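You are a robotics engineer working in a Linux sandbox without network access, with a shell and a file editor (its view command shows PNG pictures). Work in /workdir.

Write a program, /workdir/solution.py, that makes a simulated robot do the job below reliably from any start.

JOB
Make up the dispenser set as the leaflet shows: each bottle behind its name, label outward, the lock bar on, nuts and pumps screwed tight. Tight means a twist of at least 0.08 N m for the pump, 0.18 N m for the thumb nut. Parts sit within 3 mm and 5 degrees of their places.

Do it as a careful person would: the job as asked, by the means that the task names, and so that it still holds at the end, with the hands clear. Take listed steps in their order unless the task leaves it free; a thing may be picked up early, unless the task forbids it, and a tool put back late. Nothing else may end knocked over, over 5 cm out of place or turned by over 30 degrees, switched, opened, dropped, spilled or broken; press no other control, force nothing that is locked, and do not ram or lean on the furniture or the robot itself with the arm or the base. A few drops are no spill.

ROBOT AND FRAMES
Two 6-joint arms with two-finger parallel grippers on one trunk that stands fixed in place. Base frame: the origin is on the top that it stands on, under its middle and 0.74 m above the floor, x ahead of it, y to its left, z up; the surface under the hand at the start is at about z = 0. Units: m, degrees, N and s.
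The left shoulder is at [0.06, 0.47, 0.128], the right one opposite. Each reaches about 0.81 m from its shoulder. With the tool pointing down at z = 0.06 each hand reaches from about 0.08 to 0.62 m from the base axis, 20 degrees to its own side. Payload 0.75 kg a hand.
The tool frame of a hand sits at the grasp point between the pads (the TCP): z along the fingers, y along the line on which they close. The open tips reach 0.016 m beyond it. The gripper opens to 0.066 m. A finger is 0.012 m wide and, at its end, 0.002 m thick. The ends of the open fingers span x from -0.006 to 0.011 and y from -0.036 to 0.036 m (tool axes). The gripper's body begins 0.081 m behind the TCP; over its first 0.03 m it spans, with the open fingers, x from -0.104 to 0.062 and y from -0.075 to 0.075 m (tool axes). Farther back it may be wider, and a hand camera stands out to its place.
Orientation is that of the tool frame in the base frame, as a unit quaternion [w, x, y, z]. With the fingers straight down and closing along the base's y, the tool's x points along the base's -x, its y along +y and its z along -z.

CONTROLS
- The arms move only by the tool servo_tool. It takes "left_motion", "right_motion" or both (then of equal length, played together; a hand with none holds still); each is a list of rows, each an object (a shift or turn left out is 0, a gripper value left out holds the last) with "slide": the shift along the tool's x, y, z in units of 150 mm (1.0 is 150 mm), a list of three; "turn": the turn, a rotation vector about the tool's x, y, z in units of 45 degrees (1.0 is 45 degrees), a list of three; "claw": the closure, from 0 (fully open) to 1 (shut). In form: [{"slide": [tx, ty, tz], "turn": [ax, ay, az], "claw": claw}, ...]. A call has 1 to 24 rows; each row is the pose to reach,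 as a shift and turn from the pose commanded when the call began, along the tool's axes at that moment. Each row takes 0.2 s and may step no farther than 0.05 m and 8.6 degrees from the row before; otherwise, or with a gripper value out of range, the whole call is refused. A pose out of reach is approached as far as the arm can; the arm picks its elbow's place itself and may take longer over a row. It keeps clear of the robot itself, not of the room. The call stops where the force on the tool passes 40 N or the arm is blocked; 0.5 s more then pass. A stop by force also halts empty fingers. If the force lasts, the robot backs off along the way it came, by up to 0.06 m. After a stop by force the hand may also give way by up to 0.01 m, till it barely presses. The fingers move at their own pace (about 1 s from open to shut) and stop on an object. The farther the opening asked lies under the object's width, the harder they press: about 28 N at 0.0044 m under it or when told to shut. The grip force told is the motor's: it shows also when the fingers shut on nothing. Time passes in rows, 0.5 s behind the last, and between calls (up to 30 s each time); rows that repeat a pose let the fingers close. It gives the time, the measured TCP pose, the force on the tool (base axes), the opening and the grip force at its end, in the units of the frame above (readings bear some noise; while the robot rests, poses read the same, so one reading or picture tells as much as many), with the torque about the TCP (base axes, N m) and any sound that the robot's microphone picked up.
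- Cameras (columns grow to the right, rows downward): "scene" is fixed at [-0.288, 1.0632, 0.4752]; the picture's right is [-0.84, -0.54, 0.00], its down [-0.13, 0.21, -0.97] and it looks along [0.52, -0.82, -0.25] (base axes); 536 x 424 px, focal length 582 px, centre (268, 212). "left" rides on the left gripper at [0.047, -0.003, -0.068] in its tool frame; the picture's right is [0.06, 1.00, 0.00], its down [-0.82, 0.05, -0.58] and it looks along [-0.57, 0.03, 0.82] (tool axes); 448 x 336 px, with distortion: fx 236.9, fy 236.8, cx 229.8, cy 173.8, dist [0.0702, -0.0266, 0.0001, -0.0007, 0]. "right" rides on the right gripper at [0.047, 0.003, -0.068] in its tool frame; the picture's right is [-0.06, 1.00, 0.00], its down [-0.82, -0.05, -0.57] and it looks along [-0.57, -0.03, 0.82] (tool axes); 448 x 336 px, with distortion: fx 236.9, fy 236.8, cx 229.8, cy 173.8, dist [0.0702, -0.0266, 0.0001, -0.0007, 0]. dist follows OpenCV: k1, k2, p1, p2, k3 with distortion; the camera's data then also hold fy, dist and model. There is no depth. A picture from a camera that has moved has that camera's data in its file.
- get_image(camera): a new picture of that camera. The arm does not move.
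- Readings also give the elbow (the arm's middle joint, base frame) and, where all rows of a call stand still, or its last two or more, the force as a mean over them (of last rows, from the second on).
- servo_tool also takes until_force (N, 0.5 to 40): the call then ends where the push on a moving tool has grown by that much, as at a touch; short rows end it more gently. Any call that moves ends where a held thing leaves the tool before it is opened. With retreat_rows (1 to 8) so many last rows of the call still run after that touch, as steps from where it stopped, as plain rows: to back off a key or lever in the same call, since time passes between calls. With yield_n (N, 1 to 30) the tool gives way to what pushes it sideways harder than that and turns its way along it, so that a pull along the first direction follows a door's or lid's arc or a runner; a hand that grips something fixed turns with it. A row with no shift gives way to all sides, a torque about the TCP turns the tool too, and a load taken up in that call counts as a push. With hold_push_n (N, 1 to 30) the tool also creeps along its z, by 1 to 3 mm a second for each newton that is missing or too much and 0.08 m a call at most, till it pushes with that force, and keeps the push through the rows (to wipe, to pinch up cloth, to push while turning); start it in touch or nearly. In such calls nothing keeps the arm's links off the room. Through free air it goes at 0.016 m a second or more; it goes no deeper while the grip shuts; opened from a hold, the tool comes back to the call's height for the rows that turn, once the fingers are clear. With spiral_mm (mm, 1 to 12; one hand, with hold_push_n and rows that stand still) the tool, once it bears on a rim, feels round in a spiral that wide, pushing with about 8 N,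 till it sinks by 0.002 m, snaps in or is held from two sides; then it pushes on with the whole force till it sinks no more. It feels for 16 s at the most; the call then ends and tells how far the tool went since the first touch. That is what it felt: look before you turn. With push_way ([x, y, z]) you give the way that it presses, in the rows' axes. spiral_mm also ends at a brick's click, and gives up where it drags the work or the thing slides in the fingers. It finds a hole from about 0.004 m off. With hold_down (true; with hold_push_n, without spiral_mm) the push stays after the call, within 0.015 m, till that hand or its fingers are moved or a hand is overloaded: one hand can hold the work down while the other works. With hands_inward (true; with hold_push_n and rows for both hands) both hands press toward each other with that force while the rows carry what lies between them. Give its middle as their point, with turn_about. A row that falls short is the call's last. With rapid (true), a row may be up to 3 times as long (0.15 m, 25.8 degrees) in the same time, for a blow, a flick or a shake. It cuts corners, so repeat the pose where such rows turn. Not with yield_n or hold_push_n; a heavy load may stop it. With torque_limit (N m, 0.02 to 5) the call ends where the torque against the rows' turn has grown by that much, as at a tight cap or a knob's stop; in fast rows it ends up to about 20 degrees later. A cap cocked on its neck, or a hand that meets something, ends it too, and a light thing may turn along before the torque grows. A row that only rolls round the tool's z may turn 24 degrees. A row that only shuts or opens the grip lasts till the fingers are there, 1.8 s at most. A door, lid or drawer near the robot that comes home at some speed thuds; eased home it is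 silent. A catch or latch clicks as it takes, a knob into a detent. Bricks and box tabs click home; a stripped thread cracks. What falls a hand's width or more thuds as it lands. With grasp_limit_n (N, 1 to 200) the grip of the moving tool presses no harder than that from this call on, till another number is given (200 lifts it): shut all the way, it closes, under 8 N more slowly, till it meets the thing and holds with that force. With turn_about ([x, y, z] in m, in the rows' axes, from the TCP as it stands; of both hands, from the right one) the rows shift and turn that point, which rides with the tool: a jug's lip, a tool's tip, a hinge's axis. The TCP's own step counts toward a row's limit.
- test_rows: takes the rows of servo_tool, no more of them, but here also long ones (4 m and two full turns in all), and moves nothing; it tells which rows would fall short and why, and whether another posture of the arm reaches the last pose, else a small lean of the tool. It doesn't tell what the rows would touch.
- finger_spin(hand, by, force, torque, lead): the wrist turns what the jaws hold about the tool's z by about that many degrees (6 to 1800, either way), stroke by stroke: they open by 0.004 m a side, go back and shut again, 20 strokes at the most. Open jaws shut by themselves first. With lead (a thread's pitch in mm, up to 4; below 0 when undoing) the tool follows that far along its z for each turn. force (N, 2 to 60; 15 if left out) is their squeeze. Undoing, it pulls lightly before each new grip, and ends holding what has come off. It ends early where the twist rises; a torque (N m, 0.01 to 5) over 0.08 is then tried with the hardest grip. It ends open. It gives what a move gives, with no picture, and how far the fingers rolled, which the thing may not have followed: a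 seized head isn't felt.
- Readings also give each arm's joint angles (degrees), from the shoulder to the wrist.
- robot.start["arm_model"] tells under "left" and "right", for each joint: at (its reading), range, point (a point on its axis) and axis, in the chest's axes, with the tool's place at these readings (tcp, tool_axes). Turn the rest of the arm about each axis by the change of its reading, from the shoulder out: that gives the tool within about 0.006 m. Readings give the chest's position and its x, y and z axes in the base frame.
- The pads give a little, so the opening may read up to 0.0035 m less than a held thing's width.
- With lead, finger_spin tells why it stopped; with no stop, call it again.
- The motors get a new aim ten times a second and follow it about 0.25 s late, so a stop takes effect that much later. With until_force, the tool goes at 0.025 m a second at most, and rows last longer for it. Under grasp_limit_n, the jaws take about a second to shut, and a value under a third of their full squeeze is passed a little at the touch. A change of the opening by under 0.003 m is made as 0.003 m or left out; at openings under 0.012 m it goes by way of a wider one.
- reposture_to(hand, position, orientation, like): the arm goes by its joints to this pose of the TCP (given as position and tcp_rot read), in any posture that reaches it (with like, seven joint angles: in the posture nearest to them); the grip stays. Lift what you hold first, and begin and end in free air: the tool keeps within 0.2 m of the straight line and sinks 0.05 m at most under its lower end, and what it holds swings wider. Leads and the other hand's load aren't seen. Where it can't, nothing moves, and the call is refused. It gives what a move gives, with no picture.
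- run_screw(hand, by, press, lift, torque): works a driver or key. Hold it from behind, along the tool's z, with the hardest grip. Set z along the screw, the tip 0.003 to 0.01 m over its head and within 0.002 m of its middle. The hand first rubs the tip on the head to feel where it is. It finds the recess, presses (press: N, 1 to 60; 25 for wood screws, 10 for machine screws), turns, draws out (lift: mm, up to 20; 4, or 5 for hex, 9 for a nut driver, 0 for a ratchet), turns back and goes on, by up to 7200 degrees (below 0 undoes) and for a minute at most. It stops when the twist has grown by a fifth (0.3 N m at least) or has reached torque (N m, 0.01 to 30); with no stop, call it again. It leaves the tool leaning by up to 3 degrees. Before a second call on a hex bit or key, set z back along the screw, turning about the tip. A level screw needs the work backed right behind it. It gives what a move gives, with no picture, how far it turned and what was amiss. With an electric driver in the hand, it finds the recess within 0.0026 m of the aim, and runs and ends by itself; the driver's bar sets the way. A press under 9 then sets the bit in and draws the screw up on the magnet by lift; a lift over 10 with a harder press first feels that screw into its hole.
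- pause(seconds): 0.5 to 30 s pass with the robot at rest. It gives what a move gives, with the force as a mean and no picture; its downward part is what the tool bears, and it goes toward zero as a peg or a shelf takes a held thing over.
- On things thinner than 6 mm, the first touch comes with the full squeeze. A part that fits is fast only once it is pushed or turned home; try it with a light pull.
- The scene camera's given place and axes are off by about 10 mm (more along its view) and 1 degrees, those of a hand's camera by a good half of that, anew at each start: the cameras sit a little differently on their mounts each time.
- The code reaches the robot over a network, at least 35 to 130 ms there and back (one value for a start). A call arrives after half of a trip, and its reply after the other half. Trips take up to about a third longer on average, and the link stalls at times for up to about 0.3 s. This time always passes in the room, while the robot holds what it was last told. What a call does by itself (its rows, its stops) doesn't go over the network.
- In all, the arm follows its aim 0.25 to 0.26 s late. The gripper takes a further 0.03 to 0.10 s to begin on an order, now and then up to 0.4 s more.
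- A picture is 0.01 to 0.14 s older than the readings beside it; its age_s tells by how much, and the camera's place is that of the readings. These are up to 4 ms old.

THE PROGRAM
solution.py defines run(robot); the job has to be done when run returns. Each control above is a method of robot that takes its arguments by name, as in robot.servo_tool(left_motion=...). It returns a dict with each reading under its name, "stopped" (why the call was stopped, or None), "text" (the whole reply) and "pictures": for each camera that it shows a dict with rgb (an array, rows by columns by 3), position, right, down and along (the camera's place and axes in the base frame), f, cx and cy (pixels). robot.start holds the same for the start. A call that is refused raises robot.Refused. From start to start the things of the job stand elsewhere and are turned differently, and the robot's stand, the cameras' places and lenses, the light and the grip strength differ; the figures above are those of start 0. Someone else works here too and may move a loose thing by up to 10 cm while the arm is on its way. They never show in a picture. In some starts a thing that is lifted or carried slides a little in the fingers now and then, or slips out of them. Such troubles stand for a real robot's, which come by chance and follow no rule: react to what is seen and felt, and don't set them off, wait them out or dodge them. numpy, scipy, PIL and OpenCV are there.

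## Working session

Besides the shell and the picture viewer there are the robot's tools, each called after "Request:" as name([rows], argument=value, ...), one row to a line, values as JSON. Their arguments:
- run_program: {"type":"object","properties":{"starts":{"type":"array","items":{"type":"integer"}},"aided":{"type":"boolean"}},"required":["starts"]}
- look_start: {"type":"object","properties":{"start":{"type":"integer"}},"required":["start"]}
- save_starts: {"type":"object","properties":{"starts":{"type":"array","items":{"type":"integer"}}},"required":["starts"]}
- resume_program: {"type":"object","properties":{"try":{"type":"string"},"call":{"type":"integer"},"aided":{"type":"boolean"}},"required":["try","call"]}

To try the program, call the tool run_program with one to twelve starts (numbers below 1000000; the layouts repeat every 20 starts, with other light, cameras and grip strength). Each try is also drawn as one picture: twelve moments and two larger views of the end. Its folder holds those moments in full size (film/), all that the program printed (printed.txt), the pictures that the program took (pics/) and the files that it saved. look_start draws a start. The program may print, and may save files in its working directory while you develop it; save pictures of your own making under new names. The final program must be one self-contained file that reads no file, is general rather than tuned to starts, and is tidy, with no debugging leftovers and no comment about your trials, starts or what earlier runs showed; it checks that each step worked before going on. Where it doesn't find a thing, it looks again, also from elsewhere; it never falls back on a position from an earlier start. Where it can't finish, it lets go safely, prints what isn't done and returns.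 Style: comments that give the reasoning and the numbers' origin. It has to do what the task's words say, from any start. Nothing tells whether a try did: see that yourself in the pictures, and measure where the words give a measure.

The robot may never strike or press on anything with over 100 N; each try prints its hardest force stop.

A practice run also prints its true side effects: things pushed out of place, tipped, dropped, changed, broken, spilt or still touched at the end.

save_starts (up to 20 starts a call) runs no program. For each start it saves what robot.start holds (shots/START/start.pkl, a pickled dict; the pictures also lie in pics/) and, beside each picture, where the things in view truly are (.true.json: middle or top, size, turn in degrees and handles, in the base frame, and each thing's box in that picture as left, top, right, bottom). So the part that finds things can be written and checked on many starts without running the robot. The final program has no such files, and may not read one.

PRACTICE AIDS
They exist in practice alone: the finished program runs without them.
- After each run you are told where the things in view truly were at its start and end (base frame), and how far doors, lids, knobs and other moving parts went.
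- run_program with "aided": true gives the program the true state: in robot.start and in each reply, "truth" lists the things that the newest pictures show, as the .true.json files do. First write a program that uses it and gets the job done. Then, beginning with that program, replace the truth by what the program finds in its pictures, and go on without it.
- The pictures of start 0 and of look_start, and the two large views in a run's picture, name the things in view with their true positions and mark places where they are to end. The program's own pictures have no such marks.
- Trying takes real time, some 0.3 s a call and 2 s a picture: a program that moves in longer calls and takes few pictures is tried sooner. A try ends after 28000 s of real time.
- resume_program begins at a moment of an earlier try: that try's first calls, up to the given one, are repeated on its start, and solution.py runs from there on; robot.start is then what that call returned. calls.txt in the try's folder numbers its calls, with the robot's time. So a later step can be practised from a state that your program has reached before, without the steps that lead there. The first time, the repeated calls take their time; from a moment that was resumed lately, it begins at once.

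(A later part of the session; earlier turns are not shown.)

```bash
cd /workdir; cat > tmp/sm.sh <<'E'
#!/bin/bash
# summary of a run: tmp/sm.sh RUN [from] [to] [width]
awk -v a=${2:-0} -v b=${3:-99999} '$1>=a && $1<=b' /workdir/runs/$1/dev.txt | grep -E "INJECTED|TROUBLE|trouble|hunted|salvage|DONE|left the tool|alias|real|Error|REFUSED" | sed -e "s/'//g" -e 's/{text: //' -e 's/{step: //' -e 's/{name: //' -e 's/the left arm was stopped: injected/inj/' -e 's/the right arm was stopped: injected/inj/' | grep -v "TROUBLE inj" | cut -c1-${4:-260}
E
chmod +x tmp/sm.sh; tmp/sm.sh 049_start100; echo; tmp/sm.sh 049_start102
```

```text
  0 DONE finding the left camera}
  0 DONE finding the right camera}
 24 trouble the left arm was stopped: left hand out of reach, approached as far as the arm can}
 28 DONE bringing the stand within reach}
 33 DONE reading the names}
 50 INJECTED DROP shampoo bottle [345.5 350.9 156.9] yaw -77.6 tilt 1.1
 64 hunted shampoo bottle, at: [362.5 386.6 5.2] yaw 3.1 tilt 0.9}
 99 DONE the shampoo bottle}
116 INJECTED DROP conditioner bottle [461.5 392.9 33.0] yaw -86.6 tilt 0.6
129 hunted conditioner bottle, at: [460.2 391.5 4.8] yaw 3.2 tilt 0.9}
147 alias {matches: [0.4947, 0.2218, 0.317]}
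150 alias {matches: [0.4308, 0.2371, 0.3561]}
153 alias {matches: [0.4462, 0.2202, 0.3593]}
156 alias {matches: [0.497, 0.2554, 0.3389]}
159 alias {matches: [0.4284, 0.2759, 0.4458]}
162 alias {matches: [0.4154, 0.2379, 0.4251]}
168 alias {matches: [0.5985, 0.3388, 0.517]}
171 DONE the conditioner bottle}
187 INJECTED DROP body wash bottle [296.5 8.5 141.3] yaw 9.6 tilt 2.6
199 hunted body wash bottle, at: [314.0 102.0 23.7] yaw -149.1 tilt 89.5}
199 salvage {side: left, lean: -65.0, hand: [282.8 154.1 36.1] yaw 120.8 tilt 24.5, to: [313.1 406.4 29.5] yaw -60.0 tilt 90.0, then: [260.5 376.0 41.4] yaw -150.0 tilt 25.0, room: 0.013, ways: 6}
218 TROUBLE the body wash bottle had to be moved first}
226 hunted body wash bottle, at: [316.0 405.7 30.7] yaw -59.4 tilt 88.8}
226 salvage {side: left, lean: -45.0, hand: [260.2 372.6 39.6] yaw -149.8 tilt 46.2, to: [263.4 381.4 5.5] yaw -60.0 tilt 0.0, then: [272.2 386.5 70.2] yaw -150.0 tilt 45.0, room: 0.013, ways: 20}
244 TROUBLE the body wash bottle had to be moved first}
252 hunted body wash bottle, at: [265.0 382.2 3.9] yaw -59.8 tilt 0.9}
276 alias {matches: [0.4465, 0.3188, 0.2732]}
288 alias {matches: [0.4328, 0.2195, 0.2087]}
291 alias {matches: [0.42, 0.2831, 0.2988]}
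294 alias {matches: [0.4341, 0.1877, 0.3803]}
300 alias {matches: [0.4266, 0.35, 0.3849]}
303 DONE the body wash bottle}
319 INJECTED DROP lock bar [389.7 -234.6 113.8] yaw -0.9 tilt 0.9
335 hunted lock bar, at: [390.1 -237.2 22.2] yaw -177.5 tilt 6.8}
350 alias {matches: [0.3093, 0.3216, 0.2686]}
353 alias {matches: [0.3178, 0.3078, 0.2702]}
364 alias {matches: [0.316, 0.247, 0.2745]}
373 DONE the lock bar}
388 INJECTED DROP thumb nut [267.2 232.2 154.1] yaw -8.9 tilt 2.6
401 hunted thumb nut, at: [303.8 282.5 3.1] yaw 1.4 tilt 3.3}
414 alias {matches: [0.5797, 0.3911, 0.5022]}
419 alias {matches: [0.5519, 0.3576, 0.384]}
422 alias {matches: [0.5233, 0.316, 0.3578]}
424 alias {matches: [0.527, 0.3433, 0.3742]}
425 alias {matches: [0.5084, 0.3459, 0.3733]}
493 DONE the first thumb nut}
509 alias {matches: [0.5511, 0.441, 0.3614]}
510 INJECTED DROP thumb nut [348.9 16.1 134.8] yaw -56.7 tilt 1.4
527 hunted thumb nut, at: [310.6 26.4 134.2] yaw 1.3 tilt 1.5}
527 salvage {side: right, lean: -125.0, hand: [308.5 18.3 130.2] yaw -105.8 tilt 54.6, to: [213.9 170.7 16.0] yaw 152.7 tilt 80.0, then: [216.6 175.5 23.5] yaw 60.0 tilt 25.0, room: -0.0002, ways: 171}
553 TROUBLE the thumb nut had to be moved first}
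563 hunted thumb nut, at: [202.2 164.6 11.9] yaw 152.8 tilt 89.1}
563 salvage {side: left, lean: -45.0, hand: [211.2 182.3 21.9] yaw 62.4 tilt 45.9, to: [420.0 305.7 5.8] yaw -30.0 tilt 10.0, then: [423.3 311.5 27.0] yaw -120.0 tilt 35.0, room: 0.0107, ways: 60}
583 TROUBLE the thumb nut had to be moved first}
591 hunted thumb nut, at: [420.2 306.1 4.1] yaw 0.4 tilt 2.8}
605 alias {matches: [0.5417, 0.5077, 0.3456]}
610 alias {matches: [0.4962, 0.4434, 0.3118]}
613 alias {matches: [0.4882, 0.3388, 0.3044]}
615 alias {matches: [0.467, 0.281, 0.3005]}
616 alias {matches: [0.4692, 0.2841, 0.304]}
688 DONE the second thumb nut}
706 INJECTED DROP pump [280.9 -128.1 231.5] yaw -29.4 tilt 1.9
721 hunted pump, at: [245.1 -87.8 16.0] yaw -131.1 tilt 88.1}
721 salvage {side: right, lean: 125.0, hand: [242.7 -84.8 27.4] yaw -46.7 tilt 37.0, to: [226.2 192.7 17.4] yaw 150.0 tilt 90.0, then: [228.2 196.3 28.6] yaw -120.0 tilt 35.0, room: 0.011, ways: 39}
733 TROUBLE the right hand cannot reach [0.229 0.197 0.06 ]}
739 TROUBLE the right hand cannot reach [0.229 0.197 0.06 ]}
743 TROUBLE the right hand cannot reach [0.229 0.197 0.06 ]}
747 TROUBLE the right hand cannot reach [0.229 0.197 0.06 ]}
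751 TROUBLE the right hand cannot reach [0.229 0.197 0.06 ]}
755 TROUBLE the right hand cannot reach [0.229 0.197 0.06 ]}
759 TROUBLE the right hand cannot reach [0.229 0.197 0.06 ]}
763 TROUBLE the right hand cannot reach [0.229 0.197 0.06 ]}
767 TROUBLE the right hand cannot reach [0.229 0.197 0.06 ]}
768 real 890 cpu 172

  0 DONE finding the left camera}
  0 DONE finding the right camera}
 23 CALL servo_tool {} t 41.9 stopped in row 5 (left hand): the held thing left the tool; the commanded pose is now the measured one
 23 l go [58.8 -27.6 66.0] hd -0 lean 0 off [-1.6 1.0 -2.9] [0.3 -0.2 -0.4] F [-0.5 2.9 -0.3] lag [0.1 -0.0 -0.0 0.2 -0.0 -0.0] mv [8.9 1.6 -2.2 2.1 0.8 4.5] stopped in row 5 (left hand): the held thing left the tool; the commanded pose is now the measured one
 25 trouble the left arm was stopped: stopped in row 5 (left hand): the held thing left the tool; the commanded pose i}
 27 alias {matches: [0.5744, 0.357, 0.8582]}
 45 DONE bringing the stand within reach}
 51 DONE reading the names}
 68 INJECTED DROP shampoo bottle [347.0 353.4 96.7] yaw -80.8 tilt 0.7
 81 hunted shampoo bottle, at: [349.3 354.4 1.9] yaw 99.7 tilt 1.6}
112 alias {matches: [0.5227, 0.3087, 0.4535]}
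124 DONE the shampoo bottle}
143 INJECTED DROP conditioner bottle [364.2 242.5 160.2] yaw -48.6 tilt 1.3
155 hunted conditioner bottle, at: [363.0 317.3 29.1] yaw -153.3 tilt 89.5}
155 salvage {side: left, lean: -35.0, hand: [333.0 376.6 37.5] yaw 115.5 tilt 55.5, to: [445.3 370.7 5.0] yaw -30.0 tilt 0.0, then: [449.7 378.4 71.4] yaw -120.0 tilt 35.0, room: 0.0032, ways: 19}
172 TROUBLE the conditioner bottle had to be moved first}
180 hunted conditioner bottle, at: [442.5 369.9 3.1] yaw 60.9 tilt 1.4}
202 alias {matches: [0.4538, 0.2633, 0.3378]}
205 alias {matches: [0.4706, 0.231, 0.3604]}
210 alias {matches: [0.4416, 0.3062, 0.3285]}
213 alias {matches: [0.5036, 0.3564, 0.4841]}
219 alias {matches: [0.5549, 0.3441, 0.5178]}
222 DONE the conditioner bottle}
238 INJECTED DROP body wash bottle [258.7 200.5 156.9] yaw -40.5 tilt 0.7
250 hunted body wash bottle, at: [252.5 260.0 3.5] yaw 33.9 tilt 0.9}
266 alias {matches: [0.455, 0.2575, 0.2646]}
269 alias {matches: [0.4387, 0.227, 0.2484]}
276 alias {matches: [0.4282, 0.2576, 0.2719]}
279 alias {matches: [0.4114, 0.27, 0.2863]}
282 alias {matches: [0.4302, 0.2608, 0.3349]}
285 alias {matches: [0.428, 0.2654, 0.3937]}
291 alias {matches: [0.4521, 0.3224, 0.3824]}
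294 DONE the body wash bottle}
310 INJECTED DROP lock bar [372.2 -178.1 151.5] yaw -7.3 tilt 0.9
325 hunted lock bar, at: [373.6 -175.5 21.7] yaw 173.4 tilt 8.1}
342 alias {matches: [0.3182, 0.34, 0.2476]}
345 alias {matches: [0.2874, 0.3387, 0.2493]}
346 alias {matches: [0.6441, 0.4075, 0.3983]}
352 alias {matches: [0.2864, 0.3821, 0.2988]}
364 alias {matches: [0.5979, 0.3867, 0.3854]}
364 alias {matches: [0.5148, 0.4938, 0.4408]}
364 DONE the lock bar}
380 INJECTED DROP thumb nut [241.8 124.4 155.0] yaw -27.1 tilt 1.0
393 hunted thumb nut, at: [227.6 96.1 10.8] yaw -39.0 tilt 89.4}
393 salvage {side: left, lean: -115.0, hand: [224.1 91.8 20.7] yaw -129.0 tilt 25.6, to: [420.6 284.9 17.9] yaw -60.0 tilt 90.0, then: [415.7 282.1 27.7] yaw -150.0 tilt 25.0, room: 0.0109, ways: 29}
414 TROUBLE the thumb nut had to be moved first}
422 hunted thumb nut, at: [419.0 285.3 16.5] yaw -60.7 tilt 88.8}
422 salvage {side: left, lean: -45.0, hand: [401.9 275.8 27.2] yaw -150.2 tilt 43.8, to: [412.5 280.1 6.1] yaw -30.0 tilt 10.0, then: [415.8 285.9 27.3] yaw -120.0 tilt 35.0, room: 0.0107, ways: 53}
445 TROUBLE the thumb nut had to be moved first}
453 hunted thumb nut, at: [413.0 282.5 2.7] yaw 2.2 tilt 3.1}
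468 alias {matches: [0.5438, 0.3781, 0.4797]}
472 alias {matches: [0.5304, 0.3899, 0.4559]}
476 alias {matches: [0.5067, 0.3619, 0.4436]}
478 alias {matches: [0.5106, 0.3609, 0.4163]}
479 alias {matches: [0.5078, 0.3712, 0.426]}
545 DONE the first thumb nut}
559 INJECTED DROP thumb nut [325.1 24.4 148.5] yaw -41.6 tilt 1.0
572 hunted thumb nut, at: [317.3 91.7 -4.1] yaw -0.0 tilt 2.9}
572 salvage {side: left, lean: -15.0, hand: [319.6 95.4 20.1] yaw -120.0 tilt 12.1, to: [312.3 260.6 4.1] yaw -60.0 tilt 0.0, then: [317.9 260.6 28.1] yaw 180.0 tilt 15.0, room: 0.0079, ways: 47}
594 TROUBLE the thumb nut had to be moved first}
602 hunted thumb nut, at: [313.0 260.3 3.0] yaw -0.6 tilt 2.9}
615 alias {matches: [0.53, 0.411, 0.3486]}
621 alias {matches: [0.5284, 0.4042, 0.3483]}
628 alias {matches: [0.5382, 0.3375, 0.3325]}
630 alias {matches: [0.5322, 0.3371, 0.3048]}
631 alias {matches: [0.5425, 0.3426, 0.3085]}
706 DONE the second thumb nut}
725 INJECTED DROP pump [302.5 -147.8 228.9] yaw -47.3 tilt 1.9
740 hunted pump, at: [199.0 -122.8 16.4] yaw 23.0 tilt 79.4}
740 salvage {side: right, lean: -55.0, hand: [209.8 -126.9 29.9] yaw -8.5 tilt 25.4, to: [139.1 -7.2 135.0] yaw 114.8 tilt 0.1, then: [143.8 -17.4 148.9] yaw 114.7 tilt 55.0, room: 0.0085, ways: 43}
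757 alias {matches: [0.5832, 0.5658, 0.4152]}
771 TROUBLE the pump had to be moved first}
781 hunted pump, at: [140.8 -4.0 125.6] yaw 114.4 tilt 1.5}
798 alias {matches: [0.4773, 0.3464, 0.4308]}
805 alias {matches: [0.4361, 0.3164, 0.385]}
807 alias {matches: [0.4477, 0.33, 0.4166]}
808 alias {matches: [0.4517, 0.3261, 0.4162]}
871 DONE the pump of the shampoo bottle}
887 alias {matches: [0.6321, 0.447, 0.402]}
893 alias {matches: [0.5913, 0.418, 0.3795]}
894 INJECTED DROP pump [204.8 5.8 194.9] yaw 10.1 tilt 0.3
908 hunted pump, at: [203.9 5.0 124.4] yaw 9.6 tilt 0.5}
925 alias {matches: [0.5003, 0.3698, 0.4361]}
931 alias {matches: [0.4581, 0.3836, 0.4194]}
933 alias {matches: [0.4807, 0.4244, 0.4503]}
934 alias {matches: [0.4898, 0.4276, 0.4439]}
1000 DONE the pump of the conditioner bottle}
1014 INJECTED DROP pump [361.1 -268.8 184.7] yaw -97.2 tilt 0.5
1029 hunted pump, at: [361.3 -268.1 96.1] yaw -97.5 tilt 0.9}
1044 alias {matches: [0.5768, 0.43, 0.3682]}
1051 alias {matches: [0.5837, 0.419, 0.3466]}
1056 alias {matches: [0.4776, 0.365, 0.3306]}
1062 alias {matches: [0.4204, 0.3529, 0.351]}
1064 alias {matches: [0.4588, 0.3799, 0.3647]}
1065 alias {matches: [0.4529, 0.3848, 0.309]}
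1129 DONE the pump of the body wash bottle}
1130 real 1387 cpu 296
```

```bash
cd /workdir && wc -l dev/s*.py && cat build.py && cat dev/s00_head.py dev/s10_shapes.py dev/s20_view.py
```

```text
    91 dev/s00_head.py
   189 dev/s10_shapes.py
   212 dev/s20_view.py
    87 dev/s30_parts.py
   117 dev/s40_belief.py
   371 dev/s50_arm.py
   231 dev/s60_scene.py
    59 dev/s70_moves.py
   168 dev/s80_stand.py
    70 dev/s82_search.py
   199 dev/s84_hands.py
    86 dev/s85_salvage.py
    88 dev/s86_bottles.py
    23 dev/s88_bar.py
   254 dev/s90_nuts.py
    82 dev/s95_job.py
  2327 total
"""python3 build.py [final] [extra.py] [RUN CALL]: joins dev/sNN_*.py into solution.py.
With RUN and CALL the job's state at that call is embedded; extra.py then defines resume(job)."""
import glob,sys,re,os,io,pickle,base64,zlib
src=''.join(open(f).read() for f in sorted(glob.glob('/workdir/dev/s[0-9][0-9]_*.py')))
if 'final' in sys.argv:
    src=''.join(l for l in src.splitlines(True) if not l.rstrip().endswith('#DEV'))
else:
    src+=''.join(open(a).read() for a in sys.argv[1:] if a.endswith('.py'))
    rest=[a for a in sys.argv[1:] if not a.endswith('.py')]
    if rest:
        import replay
        d,n=os.path.abspath('runs/'+rest[0]),int(rest[1]); cache=f'{d}/state{n}.bin'
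        if not os.path.exists(cache): open(cache,'wb').write(replay.state_at(d,n))
        src+='''
_STATE=%r
def run(robot):
    import io,base64,zlib
    class U(pickle.Unpickler):
        def persistent_load(s,n): return robot if n=='robot' else None if n=='none' else globals().get(n) or globals()['Job']
    job=U(io.BytesIO(zlib.decompress(base64.b64decode(_STATE)))).load(); _Dev.scene=job; _Dev.calls=%d
    job.__class__=[c for c in globals().values() if isinstance(c,type) and issubclass(c,Scene)][-1]
    for a in job.arms: a.take(robot.start)
    resume(job)
'''%(base64.b64encode(zlib.compress(open(cache,'rb').read())).decode(),n)
    src+=open('/workdir/dev/devlog.py').read()
compile(src,'solution.py','exec'); open('/workdir/solution.py','w').write(src); print(len(src.splitlines()),'lines')
"""Make up the dispenser set."""
import itertools
import re

import cv2
import numpy as np
from scipy.spatial.transform import Rotation

MM = 0.001
DEG = np.pi / 180
UP = np.array([0.0, 0.0, 1.0])


class Trouble(Exception):
    """A step did not work out; the caller may try it again."""


# ---------------------------------------------------------------- poses (4 x 4)

def mm(*values):
    return np.array(values, float) * MM


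def pose(shift=(0, 0, 0), turn=(0, 0, 0)):
    """The pose with this origin and this rotation vector (radians)."""
    T = np.eye(4)
    T[:3, :3] = cv2.Rodrigues(np.array(turn, float))[0]
    T[:3, 3] = shift
    return T


def upright(x, y, z, yaw):
    return pose((x, y, z), (0, 0, yaw))


def inverse(T):
    back = np.eye(4)
    back[:3, :3] = T[:3, :3].T
    back[:3, 3] = -T[:3, :3].T @ T[:3, 3]
    return back


def carry(T, points):
    return np.asarray(points, float) @ T[:3, :3].T + T[:3, 3]


def six(T):
    """Shift and rotation vector of a pose, as six numbers."""
    return np.r_[T[:3, 3], Rotation.from_matrix(T[:3, :3]).as_rotvec()]


def unsix(v):
    return pose(v[:3], v[3:])


def adjoint(T):
    """Takes a small motion (shift, turn) given in frame T into T's parent frame."""
    R, (x, y, z) = T[:3, :3], T[:3, 3]
    A = np.zeros((6, 6))
    A[:3, :3] = A[3:, 3:] = R
    A[:3, 3:] = np.array([[0, -z, y], [z, 0, -x], [-y, x, 0]]) @ R
    return A


def spread_of(shift, turn):
    """Covariance of a pose from its deviations in mm and degrees, one or three of each."""
    return np.diag(np.r_[np.ones(3) * shift * MM, np.ones(3) * turn * DEG] ** 2)


def yaw_of(T):
    return np.arctan2(T[1, 0], T[0, 0])


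def tilt_of(T):
    return np.arccos(np.clip(T[2, 2], -1, 1))


def wrap(angle, period=2 * np.pi):
    return (angle + period / 2) % period - period / 2


def heading_of(v):
    return np.arctan2(v[1], v[0])


def length(v):
    return float(np.linalg.norm(v))


def unit(v):
    return np.asarray(v, float) / (length(v) + 1e-12)


# ---------------------------------------------------------------- shapes
# A shape gives the edges that it shows to an eye, as rows of point, tangent and
# the direction in which the picture has to get darker across it (0 if either),
# tells which points it hides from that eye, and has a skin of points about 5 mm
# apart, by which the hands keep clear of it.

def spaced(low, high, step=5 * MM):
    return np.linspace(low, high, int(np.ceil((high - low) / step)) + 1)


def stroke(a, b, dark=(0, 0, 0)):
    a, b = np.array(a, float), np.array(b, float)
    count = max(2, int(length(b - a) / (0.7 * MM)))
    rows = np.empty((count, 9))
    rows[:, :3] = a + np.outer((np.arange(count) + 0.5) / count, b - a)
    rows[:, 3:6] = (b - a) / count
    rows[:, 6:] = dark
    return rows


def circle(x, y, z, radius, dark=0):
    """A level circle; dark is 1 where its inside is the darker, -1 its outside."""
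    count = max(24, int(2 * np.pi * radius / (0.7 * MM)))
    a = np.arange(count) * 2 * np.pi / count
    out = np.c_[np.cos(a), np.sin(a), 0 * a]
    along = np.cross(UP, out) * 2 * np.pi * radius / count
    return np.c_[out * radius + (x, y, z), along, -dark * out]


def outline(corners, dark=0):
    """A closed line through the corners, with dark as for a circle."""
    corners = np.array(corners, float)
    middle = corners.mean(0)
    return np.vstack([stroke(a, b, dark * unit(middle - (a + b) / 2))
                      for a, b in zip(corners, np.roll(corners, -1, 0))])


class Mark:
    """Edges on a face, seen only from the side that the face looks to."""

    def __init__(self, rows, facing=UP):
        self.rows, self.facing = rows, np.array(facing, float)
        self.skin = np.empty((0, 3))

    def edges(self, eye):
        sight = eye - self.rows[:, :3]
        # Under 7 degrees of slant a face's edges run together in the picture.
        return self.rows[sight @ self.facing > 0.12 * np.linalg.norm(sight, axis=1)]

    def hides(self, eye, points):
        return np.zeros(len(points), bool)


class Block:
    """A box. With rounded edges only its outline shows sharply."""

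    def __init__(self, low, high, rounding=0.0, sunk=0.0):
        self.low, self.high = np.array(low, float), np.array(high, float)
        self.rounding = rounding
        self.sunk = sunk        # marks this deep under the top are still in sight
        grid = np.array(list(itertools.product(*map(spaced, self.low, self.high))))
        self.skin = grid[((grid == self.low) | (grid == self.high)).any(1)]

    def edges(self, eye):
        found = [np.empty((0, 9))]
        r = self.rounding
        ends = (self.low + r, self.high - r)
        for k in range(3):
            i, j = (k + 1) % 3, (k + 2) % 3
            for si, sj in itertools.product((0, 1), repeat=2):
                a = ends[0].copy()
                a[i], a[j] = ends[si][i], ends[sj][j]
                b = a.copy()
                b[k] = ends[1][k]
                out = np.zeros(3)
                out[i], out[j] = 2 * si - 1, 2 * sj - 1
                sight = eye - a
                seen = int(sight[i] * out[i] > r) + int(sight[j] * out[j] > r)
                if seen == 0 or (r and seen == 2):
                    continue
                if r:
                    sight[k] = 0
                    side = unit(np.cross(np.eye(3)[k], sight))
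                    side *= np.sign(side @ out)
                    a, b = a + r * side, b + r * side
                found.append(stroke(a, b))
        return np.vstack(found)

    def hides(self, eye, points):
        shrink = 0.3 * MM + 0.3 * self.rounding
        with np.errstate(divide="ignore", invalid="ignore"):
            t0 = (self.low + shrink - eye) / (points - eye)
            t1 = (self.high - shrink - self.sunk * UP - eye) / (points - eye)
        enter, leave = np.minimum(t0, t1).max(1), np.maximum(t0, t1).min(1)
        return (enter < leave) & (enter < 1) & (leave > 0)


class Plate(Block):
    """A box with upright holes, each given as x and radius, along its middle line."""

    def __init__(self, low, high, rounding, holes):
        super().__init__(low, high, rounding)
        self.holes = holes
        self.rims = [circle(x, 0, self.high[2], radius) for x, radius in holes]

    def edges(self, eye):
        return np.vstack([super().edges(eye)] + self.rims)

    def hides(self, eye, points):
        hidden, ray = super().hides(eye, points), points - eye
        with np.errstate(divide="ignore", invalid="ignore"):
            crossings = [eye + ray * np.minimum((z - eye[2]) / ray[:, 2:], 1)
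                         for z in (self.low[2], self.high[2])]
        for x, radius in self.holes:
            off = [np.hypot(at[:, 0] - x, at[:, 1]) for at in crossings]
            hidden &= np.maximum(*off) > radius
        return hidden


class Rod:
    """An upright cylinder; rims names the end circles that show as edges."""

    def __init__(self, x, y, radius, foot, top, rims=("foot", "top"), dark=0):
        self.at, self.radius = np.array([x, y]), radius
        self.foot, self.top, self.dark = foot, top, dark
        self.rims = [circle(x, y, getattr(self, rim), radius) for rim in rims]
        self.skin = np.vstack([circle(x, y, z, radius)[::6, :3] for z in spaced(foot, top)])

    def edges(self, eye):
        found = [np.empty((0, 9))] + self.rims
        sight = eye[:2] - self.at
        if length(sight) > 1.5 * self.radius:
            for sign in (-1, 1):
                a = np.arctan2(sight[1], sight[0]) + sign * np.arccos(self.radius / length(sight))
                out = np.array([np.cos(a), np.sin(a), 0])
                x, y = self.at + self.radius * out[:2]
                found.append(stroke((x, y, self.foot), (x, y, self.top), -self.dark * out))
        return np.vstack(found)

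    def hides(self, eye, points):
        ray, start = points - eye, eye[:2] - self.at
        a = (ray[:, :2] ** 2).sum(1) + 1e-12
        b = ray[:, :2] @ start
        room = b * b - a * (start @ start - (self.radius - 0.2 * MM) ** 2)
        root = np.sqrt(np.maximum(room, 0))
        with np.errstate(divide="ignore", invalid="ignore"):
            t0 = (self.foot + 0.1 * MM - eye[2]) / ray[:, 2]
            t1 = (self.top - 0.1 * MM - eye[2]) / ray[:, 2]
        enter = np.maximum((-b - root) / a, np.minimum(t0, t1))
        leave = np.minimum((-b + root) / a, np.maximum(t0, t1))
        return (room > 0) & (enter < leave) & (enter < 1) & (leave > 0)


class Group:
    """Shapes that stand together at a pose. With shows off they only hide."""

    def __init__(self, shapes, at=None, shows=True):
        self.shapes, self.shows = list(shapes), shows
        self.at = np.eye(4) if at is None else at
        self.back = inverse(self.at)

    @property
    def skin(self):
        return carry(self.at, np.vstack([shape.skin for shape in self.shapes]))

    def edges(self, eye):
        if not self.shows:
            return np.empty((0, 9))
        eye = carry(self.back, eye)
        rows = np.vstack([shape.edges(eye) for shape in self.shapes])
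        turn = self.at[:3, :3].T
        return np.c_[carry(self.at, rows[:, :3]), rows[:, 3:6] @ turn, rows[:, 6:] @ turn]

    def hides(self, eye, points):
        eye, points = carry(self.back, eye), carry(self.back, points)
        hidden = np.zeros(len(points), bool)
        for shape in self.shapes:
            hidden |= shape.hides(eye, points)
        return hidden


class Outline(Group):
    """Shapes of one dark colour, of which only the edges against the background show."""

    def edges(self, eye):
        rows = super().edges(eye)
        return rows[~self.hides(eye, 2 * rows[:, :3] - eye)]


# ---------------------------------------------------------------- pictures

class Fit:
    """A shape's pose in the camera's frame, and how well the picture bears it out."""

    def __init__(self, at, info, match, count):
        self.at = at            # pose of the shape
        self.info = info        # inverse covariance from the edges, in the shape's axes
        self.match = match      # share of the edges in view that were found
        self.count = count      # edge points in view, one every 3 px


class View:
    """One picture, and the fitting of shapes to its edges."""

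    def __init__(self, picture):
        self.rgb = np.ascontiguousarray(picture["rgb"]).astype(np.float32)
        self.height, self.width = self.rgb.shape[:2]
        self.f = np.array([picture["f"], picture.get("fy", picture["f"])])
        self.centre = np.array([picture["cx"], picture["cy"]])
        self.dist = np.array(picture.get("dist", np.zeros(5)), float)
        axes = np.array([picture["right"], picture["down"], picture["along"]]).T
        self.told = pose(picture["position"], Rotation.from_matrix(axes).as_rotvec())
        self.free = np.ones((self.height, self.width), bool)
        self.free[:2] = self.free[-2:] = self.free[:, :2] = self.free[:, -2:] = False
        # Brightness and two colour differences. Shadows hardly change the latter,
        # so those count for more.
        mix = np.array([[1 / 3, 1 / 3, 1 / 3], [1.0, -1.0, 0], [0.5, 0.5, -1.0]], np.float32)
        self.tones = cv2.GaussianBlur(self.rgb @ mix.T, (0, 0), 0.6)
        self.maps = {}
        self.hue, self.saturation, self.brightness = self.colours()

    def colours(self):
        """Hue and saturation from the logarithms of red and blue over green, which shade
        leaves alone. The cast is taken out by the wooden top, which is at 0.11, -0.27."""
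        soft = cv2.GaussianBlur(self.rgb, (0, 0), 1.2)
        red, blue = (np.log((soft[..., k] + 5) / (soft[..., 1] + 5)) for k in (0, 2))
        brightness = soft.mean(2)
        top = (np.abs(red - 0.11) < 0.15) & (np.abs(blue + 0.27) < 0.16) & (brightness > 60)
        if top.mean() > 0.08:
            red, blue = red - np.median(red[top]) + 0.11, blue - np.median(blue[top]) - 0.27
        return np.degrees(np.arctan2(-blue, red)), np.hypot(red, blue), brightness

    def coloured(self, colour):
        """Which pixels have one of the COLOURS."""
        values = self.hue, self.saturation, self.brightness
        return np.all([(low <= v) & (v < high) for v, (low, high) in zip(values, COLOURS[colour])], axis=0)

    def share(self, colour, points):
        """Which share of those points that are in view has this colour, and how many are."""
        pixels, shown = self.in_view(points)
        i = np.rint(pixels[shown]).astype(int)
        return self.coloured(colour)[i[:, 1], i[:, 0]].sum() / max(len(i), 1), len(i)

    def redness(self, points):
        """The mean logarithm of red over green at those points that are in view."""
        pixels, shown = self.in_view(points)
        i = np.rint(pixels[shown]).astype(int)
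        red = (self.saturation * np.cos(self.hue * DEG))[i[:, 1], i[:, 0]]
        return red.mean() if len(red) else np.nan

    def cover(self, points):
        """Leave out the part of the picture that the hull of these points takes up."""
        mask = np.zeros(self.free.shape, np.uint8)
        cv2.fillConvexPoly(mask, cv2.convexHull(self.project(points).astype(np.int32)), 1)
        self.free &= cv2.dilate(mask, np.ones((5, 5), np.uint8)) == 0

    def project(self, points):
        points = np.asarray(points, float)
        u = points[..., :2] / np.maximum(points[..., 2:], 1e-4)
        r2 = np.minimum((u * u).sum(-1, keepdims=True), 2.0)
        return u * (1 + self.dist[0] * r2 + self.dist[1] * r2 * r2) * self.f + self.centre

    def ray(self, pixels):
        """Directions (z = 1) in the camera's frame through these pixels."""
        bent = (np.asarray(pixels, float) - self.centre) / self.f
        u = bent
        for _ in range(5):
            r2 = (u * u).sum(-1, keepdims=True)
            u = bent / (1 + self.dist[0] * r2 + self.dist[1] * r2 * r2)
        return np.concatenate([u, np.ones_like(u[..., :1])], -1)

    def in_view(self, points):
        """Pixels of these points, and which of them the picture shows."""
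        pixels = self.project(points)
        i = np.clip(np.rint(pixels), 0, (self.width - 1, self.height - 1)).astype(int)
        return pixels, self.free[i[..., 1], i[..., 0]] & (np.asarray(points)[..., 2] > 0.02)

    def visible_edges(self, shape, at, spacing=3.0):
        """The shape's edge points in view, about spacing px apart: their rows, pixels,
        normals in the picture, and the sign of the brightness step along those."""
        eye = inverse(at)[:3, 3]
        rows = shape.edges(eye)
        pixels, shown = self.in_view(carry(at, rows[:, :3]))
        rows, pixels = rows[shown], pixels[shown]
        step = self.project(carry(at, rows[:, :3] + rows[:, 3:6])) - pixels
        size = np.linalg.norm(step, axis=1) + 1e-9
        keep = np.diff(np.floor(np.cumsum(np.minimum(size, spacing)) / spacing), prepend=0) > 0
        keep[keep] = ~shape.hides(eye, rows[keep, :3])
        rows, pixels, step = rows[keep], pixels[keep], step[keep] / size[keep, None]
        normals = np.c_[-step[:, 1], step[:, 0]]
        darker = self.project(carry(at, rows[:, :3] + 1e-4 * rows[:, 6:])) - pixels
        return rows, pixels, normals, -np.sign(np.round((darker * normals).sum(1), 6))

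    def steps(self, pixels, normals, signs, reach):
        """Edges met along each normal within reach px: their offsets and how clear
        they are (0 to 1), with 0 where there is no peak."""
        t = np.arange(-reach - 2, reach + 3, dtype=float)
        tangents = np.c_[normals[:, 1], -normals[:, 0]]
        profile = 0
        for side in (-1.5, 0, 1.5):     # the mean along the edge lessens the grain
            grid = (pixels + side * tangents)[:, None] + t[None, :, None] * normals[:, None]
            grid = grid.astype(np.float32)
            profile = profile + cv2.remap(self.tones, grid, None, cv2.INTER_LINEAR,
                                          borderMode=cv2.BORDER_REPLICATE) / 3
        slope = profile[:, 2:] - profile[:, :-2]
        size = np.linalg.norm(slope, axis=2)
        before, here, after = size[:, :-2], size[:, 1:-1], size[:, 2:]
        peak = (here >= before) & (here > after)
        offset = t[2:-2] + 0.5 * (before - after) / np.minimum(before - 2 * here + after, -1e-6)
        # Contrast is taken against the brightness there, so edges in shadow count too.
        contrast = here / (profile[:, 2:-2, 0] + 25)
        clear = peak * contrast ** 2 / (contrast ** 2 + 0.06 ** 2)
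        clear[slope[:, 1:-1, 0] * signs[:, None] < 0] *= 0.15
        return np.where(peak, offset, 0), clear

    def fit(self, shape, at, spread, reach=8, expected=None):
        """Fit the shape from the pose at. spread is the covariance of the expected pose
        (shift, turn in the shape's axes), reach how many px an edge may be off."""
        expected = at if expected is None else expected
        prior = np.linalg.inv(spread)
        info, match, count = np.zeros((6, 6)), 0.0, 0
        widths = [w for w in (12, 8, 5.5, 4, 3, 2, 1.4) if w <= reach * 0.6] + [1.0, 0.8]
        for width in widths:
            rows, pixels, normals, signs = self.visible_edges(shape, at)
            count = len(rows)
            if count < 8:
                return Fit(at, np.zeros((6, 6)), 0.0, count)
            offset, clear = self.steps(pixels, normals, signs, int(2 * width + 1.5))
            points = rows[:, :3]
            seen = carry(at, points)
            # How each edge point moves along its normal as the shape shifts and turns.
            pull = normals * self.f / seen[:, 2:]
            pull = np.c_[pull, -(pull * seen[:, :2]).sum(1) / seen[:, 2]] @ at[:3, :3]
            J = np.c_[pull, np.cross(points, pull)]
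            astray = six(inverse(expected) @ at)
            move = np.zeros(6)
            for _ in range(4):
                # Each point is drawn to the edges near it, by their clearness; the
                # constant stands for "none of these".
                near = clear * np.exp(-0.5 * ((offset - (J @ move)[:, None]) / width) ** 2)
                total = near.sum(1)
                aim = (near * offset).sum(1) / (total + 1e-9)
                # Neighbouring points share their errors: each counts as 1.5 widths off.
                weight = total / (total + 0.25) / (1.5 * width) ** 2
                info = J.T @ (weight[:, None] * J)
                move = np.linalg.solve(info + prior, J.T @ (weight * aim) - prior @ astray)
            at = at @ unsix(move)
            match = float(near.max(1).mean())
        return Fit(at, info, match, count)

    def edge_maps(self, slack):
        """How clear an edge lies within slack px of each pixel: maps 0 to 15 for the
        directions in which it gets brighter, 16 to 23 for either sense."""
        if slack not in self.maps:
            soft = cv2.GaussianBlur(self.tones, (0, 0), 1.0)
            gx, gy = (cv2.Sobel(soft, cv2.CV_32F, *d) / (4 * (soft[..., :1] + 25))
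                      for d in ((1, 0), (0, 1)))
            whole = (gx * gx + gy * gy).sum(2) + 1e-9
            clear = whole / (whole + 0.05 ** 2) * self.free
            disc = cv2.getStructuringElement(cv2.MORPH_ELLIPSE, (2 * slack + 1,) * 2)
            maps = np.zeros((24, self.height, self.width), np.float32)
            for k in range(8):
                slope = gx * np.float32(np.cos(k * np.pi / 8)) + gy * np.float32(np.sin(k * np.pi / 8))
                answer = clear * ((slope * slope).sum(2) / whole) ** 6
                for i, part in ((k, slope[..., 0] > 0), (k + 8, slope[..., 0] <= 0)):
                    maps[i] = cv2.GaussianBlur(cv2.dilate(answer * part, disc), (0, 0), slack / 2)
                maps[16 + k] = np.maximum(maps[k], maps[k + 8])
            # Clutter answers in all directions alike, and so gains nothing.
            self.maps[slack] = (maps - 0.8 * maps[16:].mean(0) - 0.05) * self.free
        return self.maps[slack]

    def search(self, shape, trials, slack=4, best=6):
        """Try the shape at each pose of trials, moved by each of the shifts (camera axes)
        that go with it. Returns the best few poses that differ from each other."""
        maps, found = self.edge_maps(slack), []
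        for at, shifts in trials:
            shifts, eye = np.asarray(shifts, np.float32), inverse(at)[:3, 3]
            rows = shape.edges(eye)
            rows = rows[::len(rows) // 200 + 1]
            rows = rows[~shape.hides(eye, rows[:, :3])]
            points = carry(at, rows[:, :3]).astype(np.float32) + shifts[:, None]
            pixels, shown = self.in_view(points)
            # An edge's normal in the picture is that of the plane through it and the eye.
            normal = np.cross(points, (rows[:, 3:6] @ at[:3, :3].T).astype(np.float32))
            darker = (normal * (rows[:, 6:] @ at[:3, :3].T)).sum(2)
            k = np.rint(np.arctan2(normal[..., 1], normal[..., 0]) * 8 / np.pi).astype(int)
            k = np.where(rows[:, 6:].any(1), (k + 8 * (darker > 0)) % 16, 16 + k % 8)
            i = np.clip(np.rint(pixels), 0, (self.width - 1, self.height - 1)).astype(int)
            score = (maps[k, i[..., 1], i[..., 0]] * shown).sum(1) / max(len(rows), 1)
            found += [(score[j], shifts[j], at) for j in np.argsort(-score)[:2 * best]]
        chosen = []
        for _, shift, at in sorted(found, key=lambda item: -item[0])[:400]:
            at = pose(shift) @ at
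            apart = (six(inverse(other) @ at) for other in chosen)
            if all(length(d[:3]) > 0.008 * slack * length(at[:3, 3]) or length(d[3:]) > 12 * DEG for d in apart):
                chosen.append(at)
                if len(chosen) == best:
                    break
        return chosen
```

```bash
cd /workdir && cat dev/s30_parts.py dev/s40_belief.py
```

```text
# ---------------------------------------------------------------- the parts
# Sizes were measured in close pictures of the parts. Each part's frame has z up
# its axis and its front (names, label, nozzle) toward -y.

PITCH = 66 * MM             # from pocket to pocket
POST = 122 * MM             # from the stand's middle to each post
DECK = 35 * MM              # top of the stand's base
POCKET_FLOOR = 12 * MM
BAR_SEAT = 108 * MM         # the posts' shoulders
STUD_TIP = 128 * MM
BOTTLE_SHOULDER = 95 * MM
BOTTLE_TOP = 123 * MM
BAR_THICKNESS = 8 * MM
BAR_GRIPS = mm(33, -33, 99, -99)    # between its holes
NECK_RIM = 14 * MM          # how high over its place a pump rests on top of the neck
TUBE = 80 * MM              # a pump's dip tube, under its collar
TRAY_FLOOR = 6 * MM
RACK_TOP = 94 * MM

# Colours as ranges of hue (degrees), saturation and brightness; see View.coloured.
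COLOURS = {
    "green": ((105, 175), (0.22, 9), (8, 256)),
    "white": ((-30, 125), (0, 0.36), (45, 256)),
    "orange": ((43, 63), (0.75, 9), (12, 256)),
    "brass": ((60, 90), (0.6, 9), (15, 256)),
    "red wood": ((15, 50), (0.25, 1.15), (8, 256)),
    "pine": ((48, 80), (0.42, 1.1), (12, 256)),
    "black": ((-181, 181), (0, 0.27), (0, 85)),
    "blue": ((-165, -105), (0.2, 9), (12, 256)),
}


class Kind:
    """A sort of part. heart holds points inside it, which from every side lie within
    its outline; period is the turn about z after which its shape looks the same;
    shapes under tail show only while it is out of its holder. hold gives (mm) its width
    between the pads, the opening to come with, and the height for a slanting grip."""

    def __init__(self, shapes, heart, period, hold=(0, 0, 0), weight=0.0, feet=((0, 0, 0),), tail=(), group=Group):
        self.shape, self.whole, self.weight = group(shapes), group([*shapes, *tail]), weight
        self.skin, self.heart, self.period = self.whole.skin, np.array(heart) * MM, period
        self.feet = np.array(feet, float)
        self.middle = self.heart.mean(0) * (0, 0, 1)
        self.size = length(np.ptp(self.skin, axis=0))
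        self.width, self.opening, self.waist = mm(*hold)


def stand_kind():
    shapes = [Block(mm(-137, -40, 0), (137 * MM, 40 * MM, DECK), sunk=1.5 * MM)]
    for k in (-1, 0, 1):    # a pocket shows best at the foot of its chamfer
        corners = [(k * PITCH + i * 24.8 * MM, j * 24.8 * MM, DECK - 1.5 * MM)
                   for i, j in ((-1, -1), (1, -1), (1, 1), (-1, 1))]
        shapes.append(Mark(outline(corners, dark=1)))
    for x in (-POST, POST):
        shapes += [Rod(x, 0, 6 * MM, DECK, BAR_SEAT),
                   Rod(x, 0, 2.75 * MM, BAR_SEAT, STUD_TIP, rims=("top",))]
    return Kind(shapes, [(x, 0, 30) for x in (-100, 0, 100)], np.pi)


STAND = stand_kind()
BOTTLE = Kind([Block(mm(-24, -24, 0), (24 * MM, 24 * MM, BOTTLE_SHOULDER), rounding=5 * MM),
               Rod(0, 0, 10.9 * MM, BOTTLE_SHOULDER + 2 * MM, BOTTLE_TOP, rims=("top",)),
               Mark(circle(0, 0, BOTTLE_TOP, 8.2 * MM, dark=1))],
              list(itertools.product((-17, 0, 17), (-17, 0, 17), (8, 35, 60, 88))), np.pi / 2,
              hold=(48, 66, 58), weight=2.3)
BAR = Kind([Plate(mm(-137, -22, 0), (137 * MM, 22 * MM, BAR_THICKNESS), 1.5 * MM,
                  [(k * PITCH, 12.7 * MM) for k in (-1, 0, 1)] + [(-POST, 3.5 * MM), (POST, 3.5 * MM)])],
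           list(itertools.product((-110, -95, -38, -28, 28, 38, 95, 110), (-14, 0, 14), (6,))), np.pi,
           hold=(44, 56, 4), weight=0.6, feet=((-POST, 0, 0), (POST, 0, 0)))
NUT = Kind([Rod(0, 0, *mm(8, 0, 7), rims=("foot",)), Rod(0, 0, *mm(13.2, 7, 18.4), rims=("foot",)),
            Rod(0, 0, *mm(12.7, 18.4, 19), rims=("top",)), Mark(circle(0, 0, *mm(19, 3.25), dark=1))],
           list(itertools.product((-7, 0, 7), (-7, 7), (13, 17))), 0, hold=(26, 42, 13))
PUMP = Kind([Rod(0, 0, *mm(16, 0, 17.5), dark=1), Rod(0, 0, *mm(6, 17.5, 28), rims=(), dark=1),
             Rod(0, 0, *mm(12.1, 28, 37.4), dark=1), Rod(0, 0, *mm(10.3, 37.4, 39.5), rims=("top",), dark=1),
             Block(mm(-3.3, -29, 31), mm(3.3, -9, 38.2), rounding=1 * MM)],
            list(itertools.product((-9, 0, 9), (-9, 0, 9), (4, 14)))
            + list(itertools.product((-6, 6), (-6, 6), (34,))) + [(0, -18, 35), (0, -25, 35)], 2 * np.pi,
            hold=(32, 46, 9), weight=0.2, group=Outline,
            tail=[Rod(0, 0, *mm(3, -78, 0), rims=()), Rod(0, 0, 2 * MM, -TUBE, -78 * MM, rims=("foot",))])
# The sides and the end of the nozzle, where it stands out over the collar.
NOZZLE = [Mark(stroke(mm(*a, 37), mm(*b, 37))) for a, b in
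          (((-3.1, -17), (-3.1, -28)), ((3.1, -17), (3.1, -28)), ((-2.5, -28.8), (2.5, -28.8)))]
MAST = Rod(0, 0, 0.05, 0, 0.3)      # the robot's camera mast, as wide as its foot
RACK = Kind([Block(mm(-120, -18, 6), (120 * MM, 18 * MM, RACK_TOP))],
            list(itertools.product((-110, -55, -30, 30, 55, 110), (0,), (30, 60, 90))), np.pi)


# ---------------------------------------------------------------- what is where
# The arms' readings are off by several degrees, so one Kalman filter holds a tree
# of frames (joint zeros, hands, cameras, parts), each with six unknown errors.
# Every fit in a picture ties a part to a camera and corrects them all.

class Belief:
    def __init__(self):
        self.frames, self.cov = [], np.zeros((0, 0))

    def add(self, frame):
        """Make room for a frame's errors, and return their place in the state."""
        self.frames.append(frame)
        self.cov = np.pad(self.cov, (0, 6))
        return slice(len(self.cov) - 6, len(self.cov))

    def chain(self, frame):
        """A frame's pose in the room, and how it moves (in its axes) with the errors."""
        if frame is None:
            return np.eye(4), np.zeros((6, len(self.cov)))
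        T, H = self.chain(frame.parent)
        at, own = frame.local()
        H = adjoint(inverse(at)) @ H
        H[:, frame.span] += own
        return T @ at, H

    def between(self, camera, frame):
        """The frame as the camera should see it: pose, covariance and Jacobian."""
        (A, Ha), (B, Hb) = self.chain(camera), self.chain(frame)
        at = inverse(A) @ B
        H = Hb - adjoint(inverse(at)) @ Ha
        return at, H @ self.cov @ H.T + spread_of(0.02, 0.01), H

    def learn(self, camera, frame, fit):
        _, spread, H = self.between(camera, frame)
        prior = np.linalg.inv(spread)
        gain = self.cov @ H.T @ prior
        for _ in range(3):      # errors of several degrees are not quite linear
            change = gain @ six(inverse(self.between(camera, frame)[0]) @ fit.at)
            for other in self.frames:
                other.correct(change[other.span])
        # However many edges agree, the shapes are true to only 0.3 mm and 0.15 degrees.
        floor = np.linalg.inv(spread_of(0.3, 0.15))
        info = fit.info - fit.info @ np.linalg.solve(fit.info + floor, fit.info)
        self.cov -= gain @ (spread - np.linalg.inv(prior + info)) @ gain.T
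        self.cov = (self.cov + self.cov.T) / 2


class Frame:
    """A pose within a parent frame (None: the room), known but for a small error."""

    def __init__(self, belief, parent=None, at=np.eye(4), spread=0):
        self.belief, self.span = belief, belief.add(self)
        self.put(parent, at, spread)

    def put(self, parent, at, spread):
        self.parent, self.at = parent, at
        self.belief.cov[self.span] = self.belief.cov[:, self.span] = 0
        self.loosen(spread)

    def attach(self, parent, spread):
        """Let it ride with another parent from where it is now."""
        self.put(parent, self.seen_from(parent), spread)

    def loosen(self, spread):
        self.belief.cov[self.span, self.span] += spread

    def fade(self, kept, spread):
        """Keep only this share of what is known about a passing error."""
        self.at = unsix(kept * six(self.at))
        self.belief.cov[self.span] *= kept
        self.belief.cov[:, self.span] *= kept
        self.loosen((1 - kept ** 2) * spread)

    def local(self):
        return self.at, np.eye(6)

    def correct(self, change):
        self.at = self.at @ unsix(change)

    @property
    def pose(self):
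        return self.belief.chain(self)[0]

    def seen_from(self, other):
        return inverse(self.belief.chain(other)[0]) @ self.pose


class Thing(Frame):
    def __init__(self, belief, name, kind, colour):
        super().__init__(belief)
        self.name, self.kind, self.colour = name, kind, colour
        self.known = False      # whether it has a pose of its own
        self.placed = False     # whether it is done with, and counts as part of the stand
        self.goal = None        # its place on the stand
        self.home = None        # where it was first taken from
        self.touched = False    # whether a hand has been at it, so that it may lie in any way
        self.turned = None      # how far it has been screwed on, once it is on its thread

    @property
    def middle(self):
        return carry(self.pose, self.kind.middle)

    @property
    def shape(self):
        """What shows of it: all, unless it stands in a holder."""
        held = self.parent is not None and not isinstance(self.parent, Thing)
        return self.kind.whole if held or tilt_of(self.pose) > 20 * DEG else self.kind.shape

    def turn(self, angle):
        """Take another side for its front; the thing itself stays as it is."""
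        half = upright(0, 0, 0, angle)
        self.at = self.at @ half
        back = adjoint(inverse(half))
        self.belief.cov[self.span] = back @ self.belief.cov[self.span]
        self.belief.cov[:, self.span] = self.belief.cov[:, self.span] @ back.T
```

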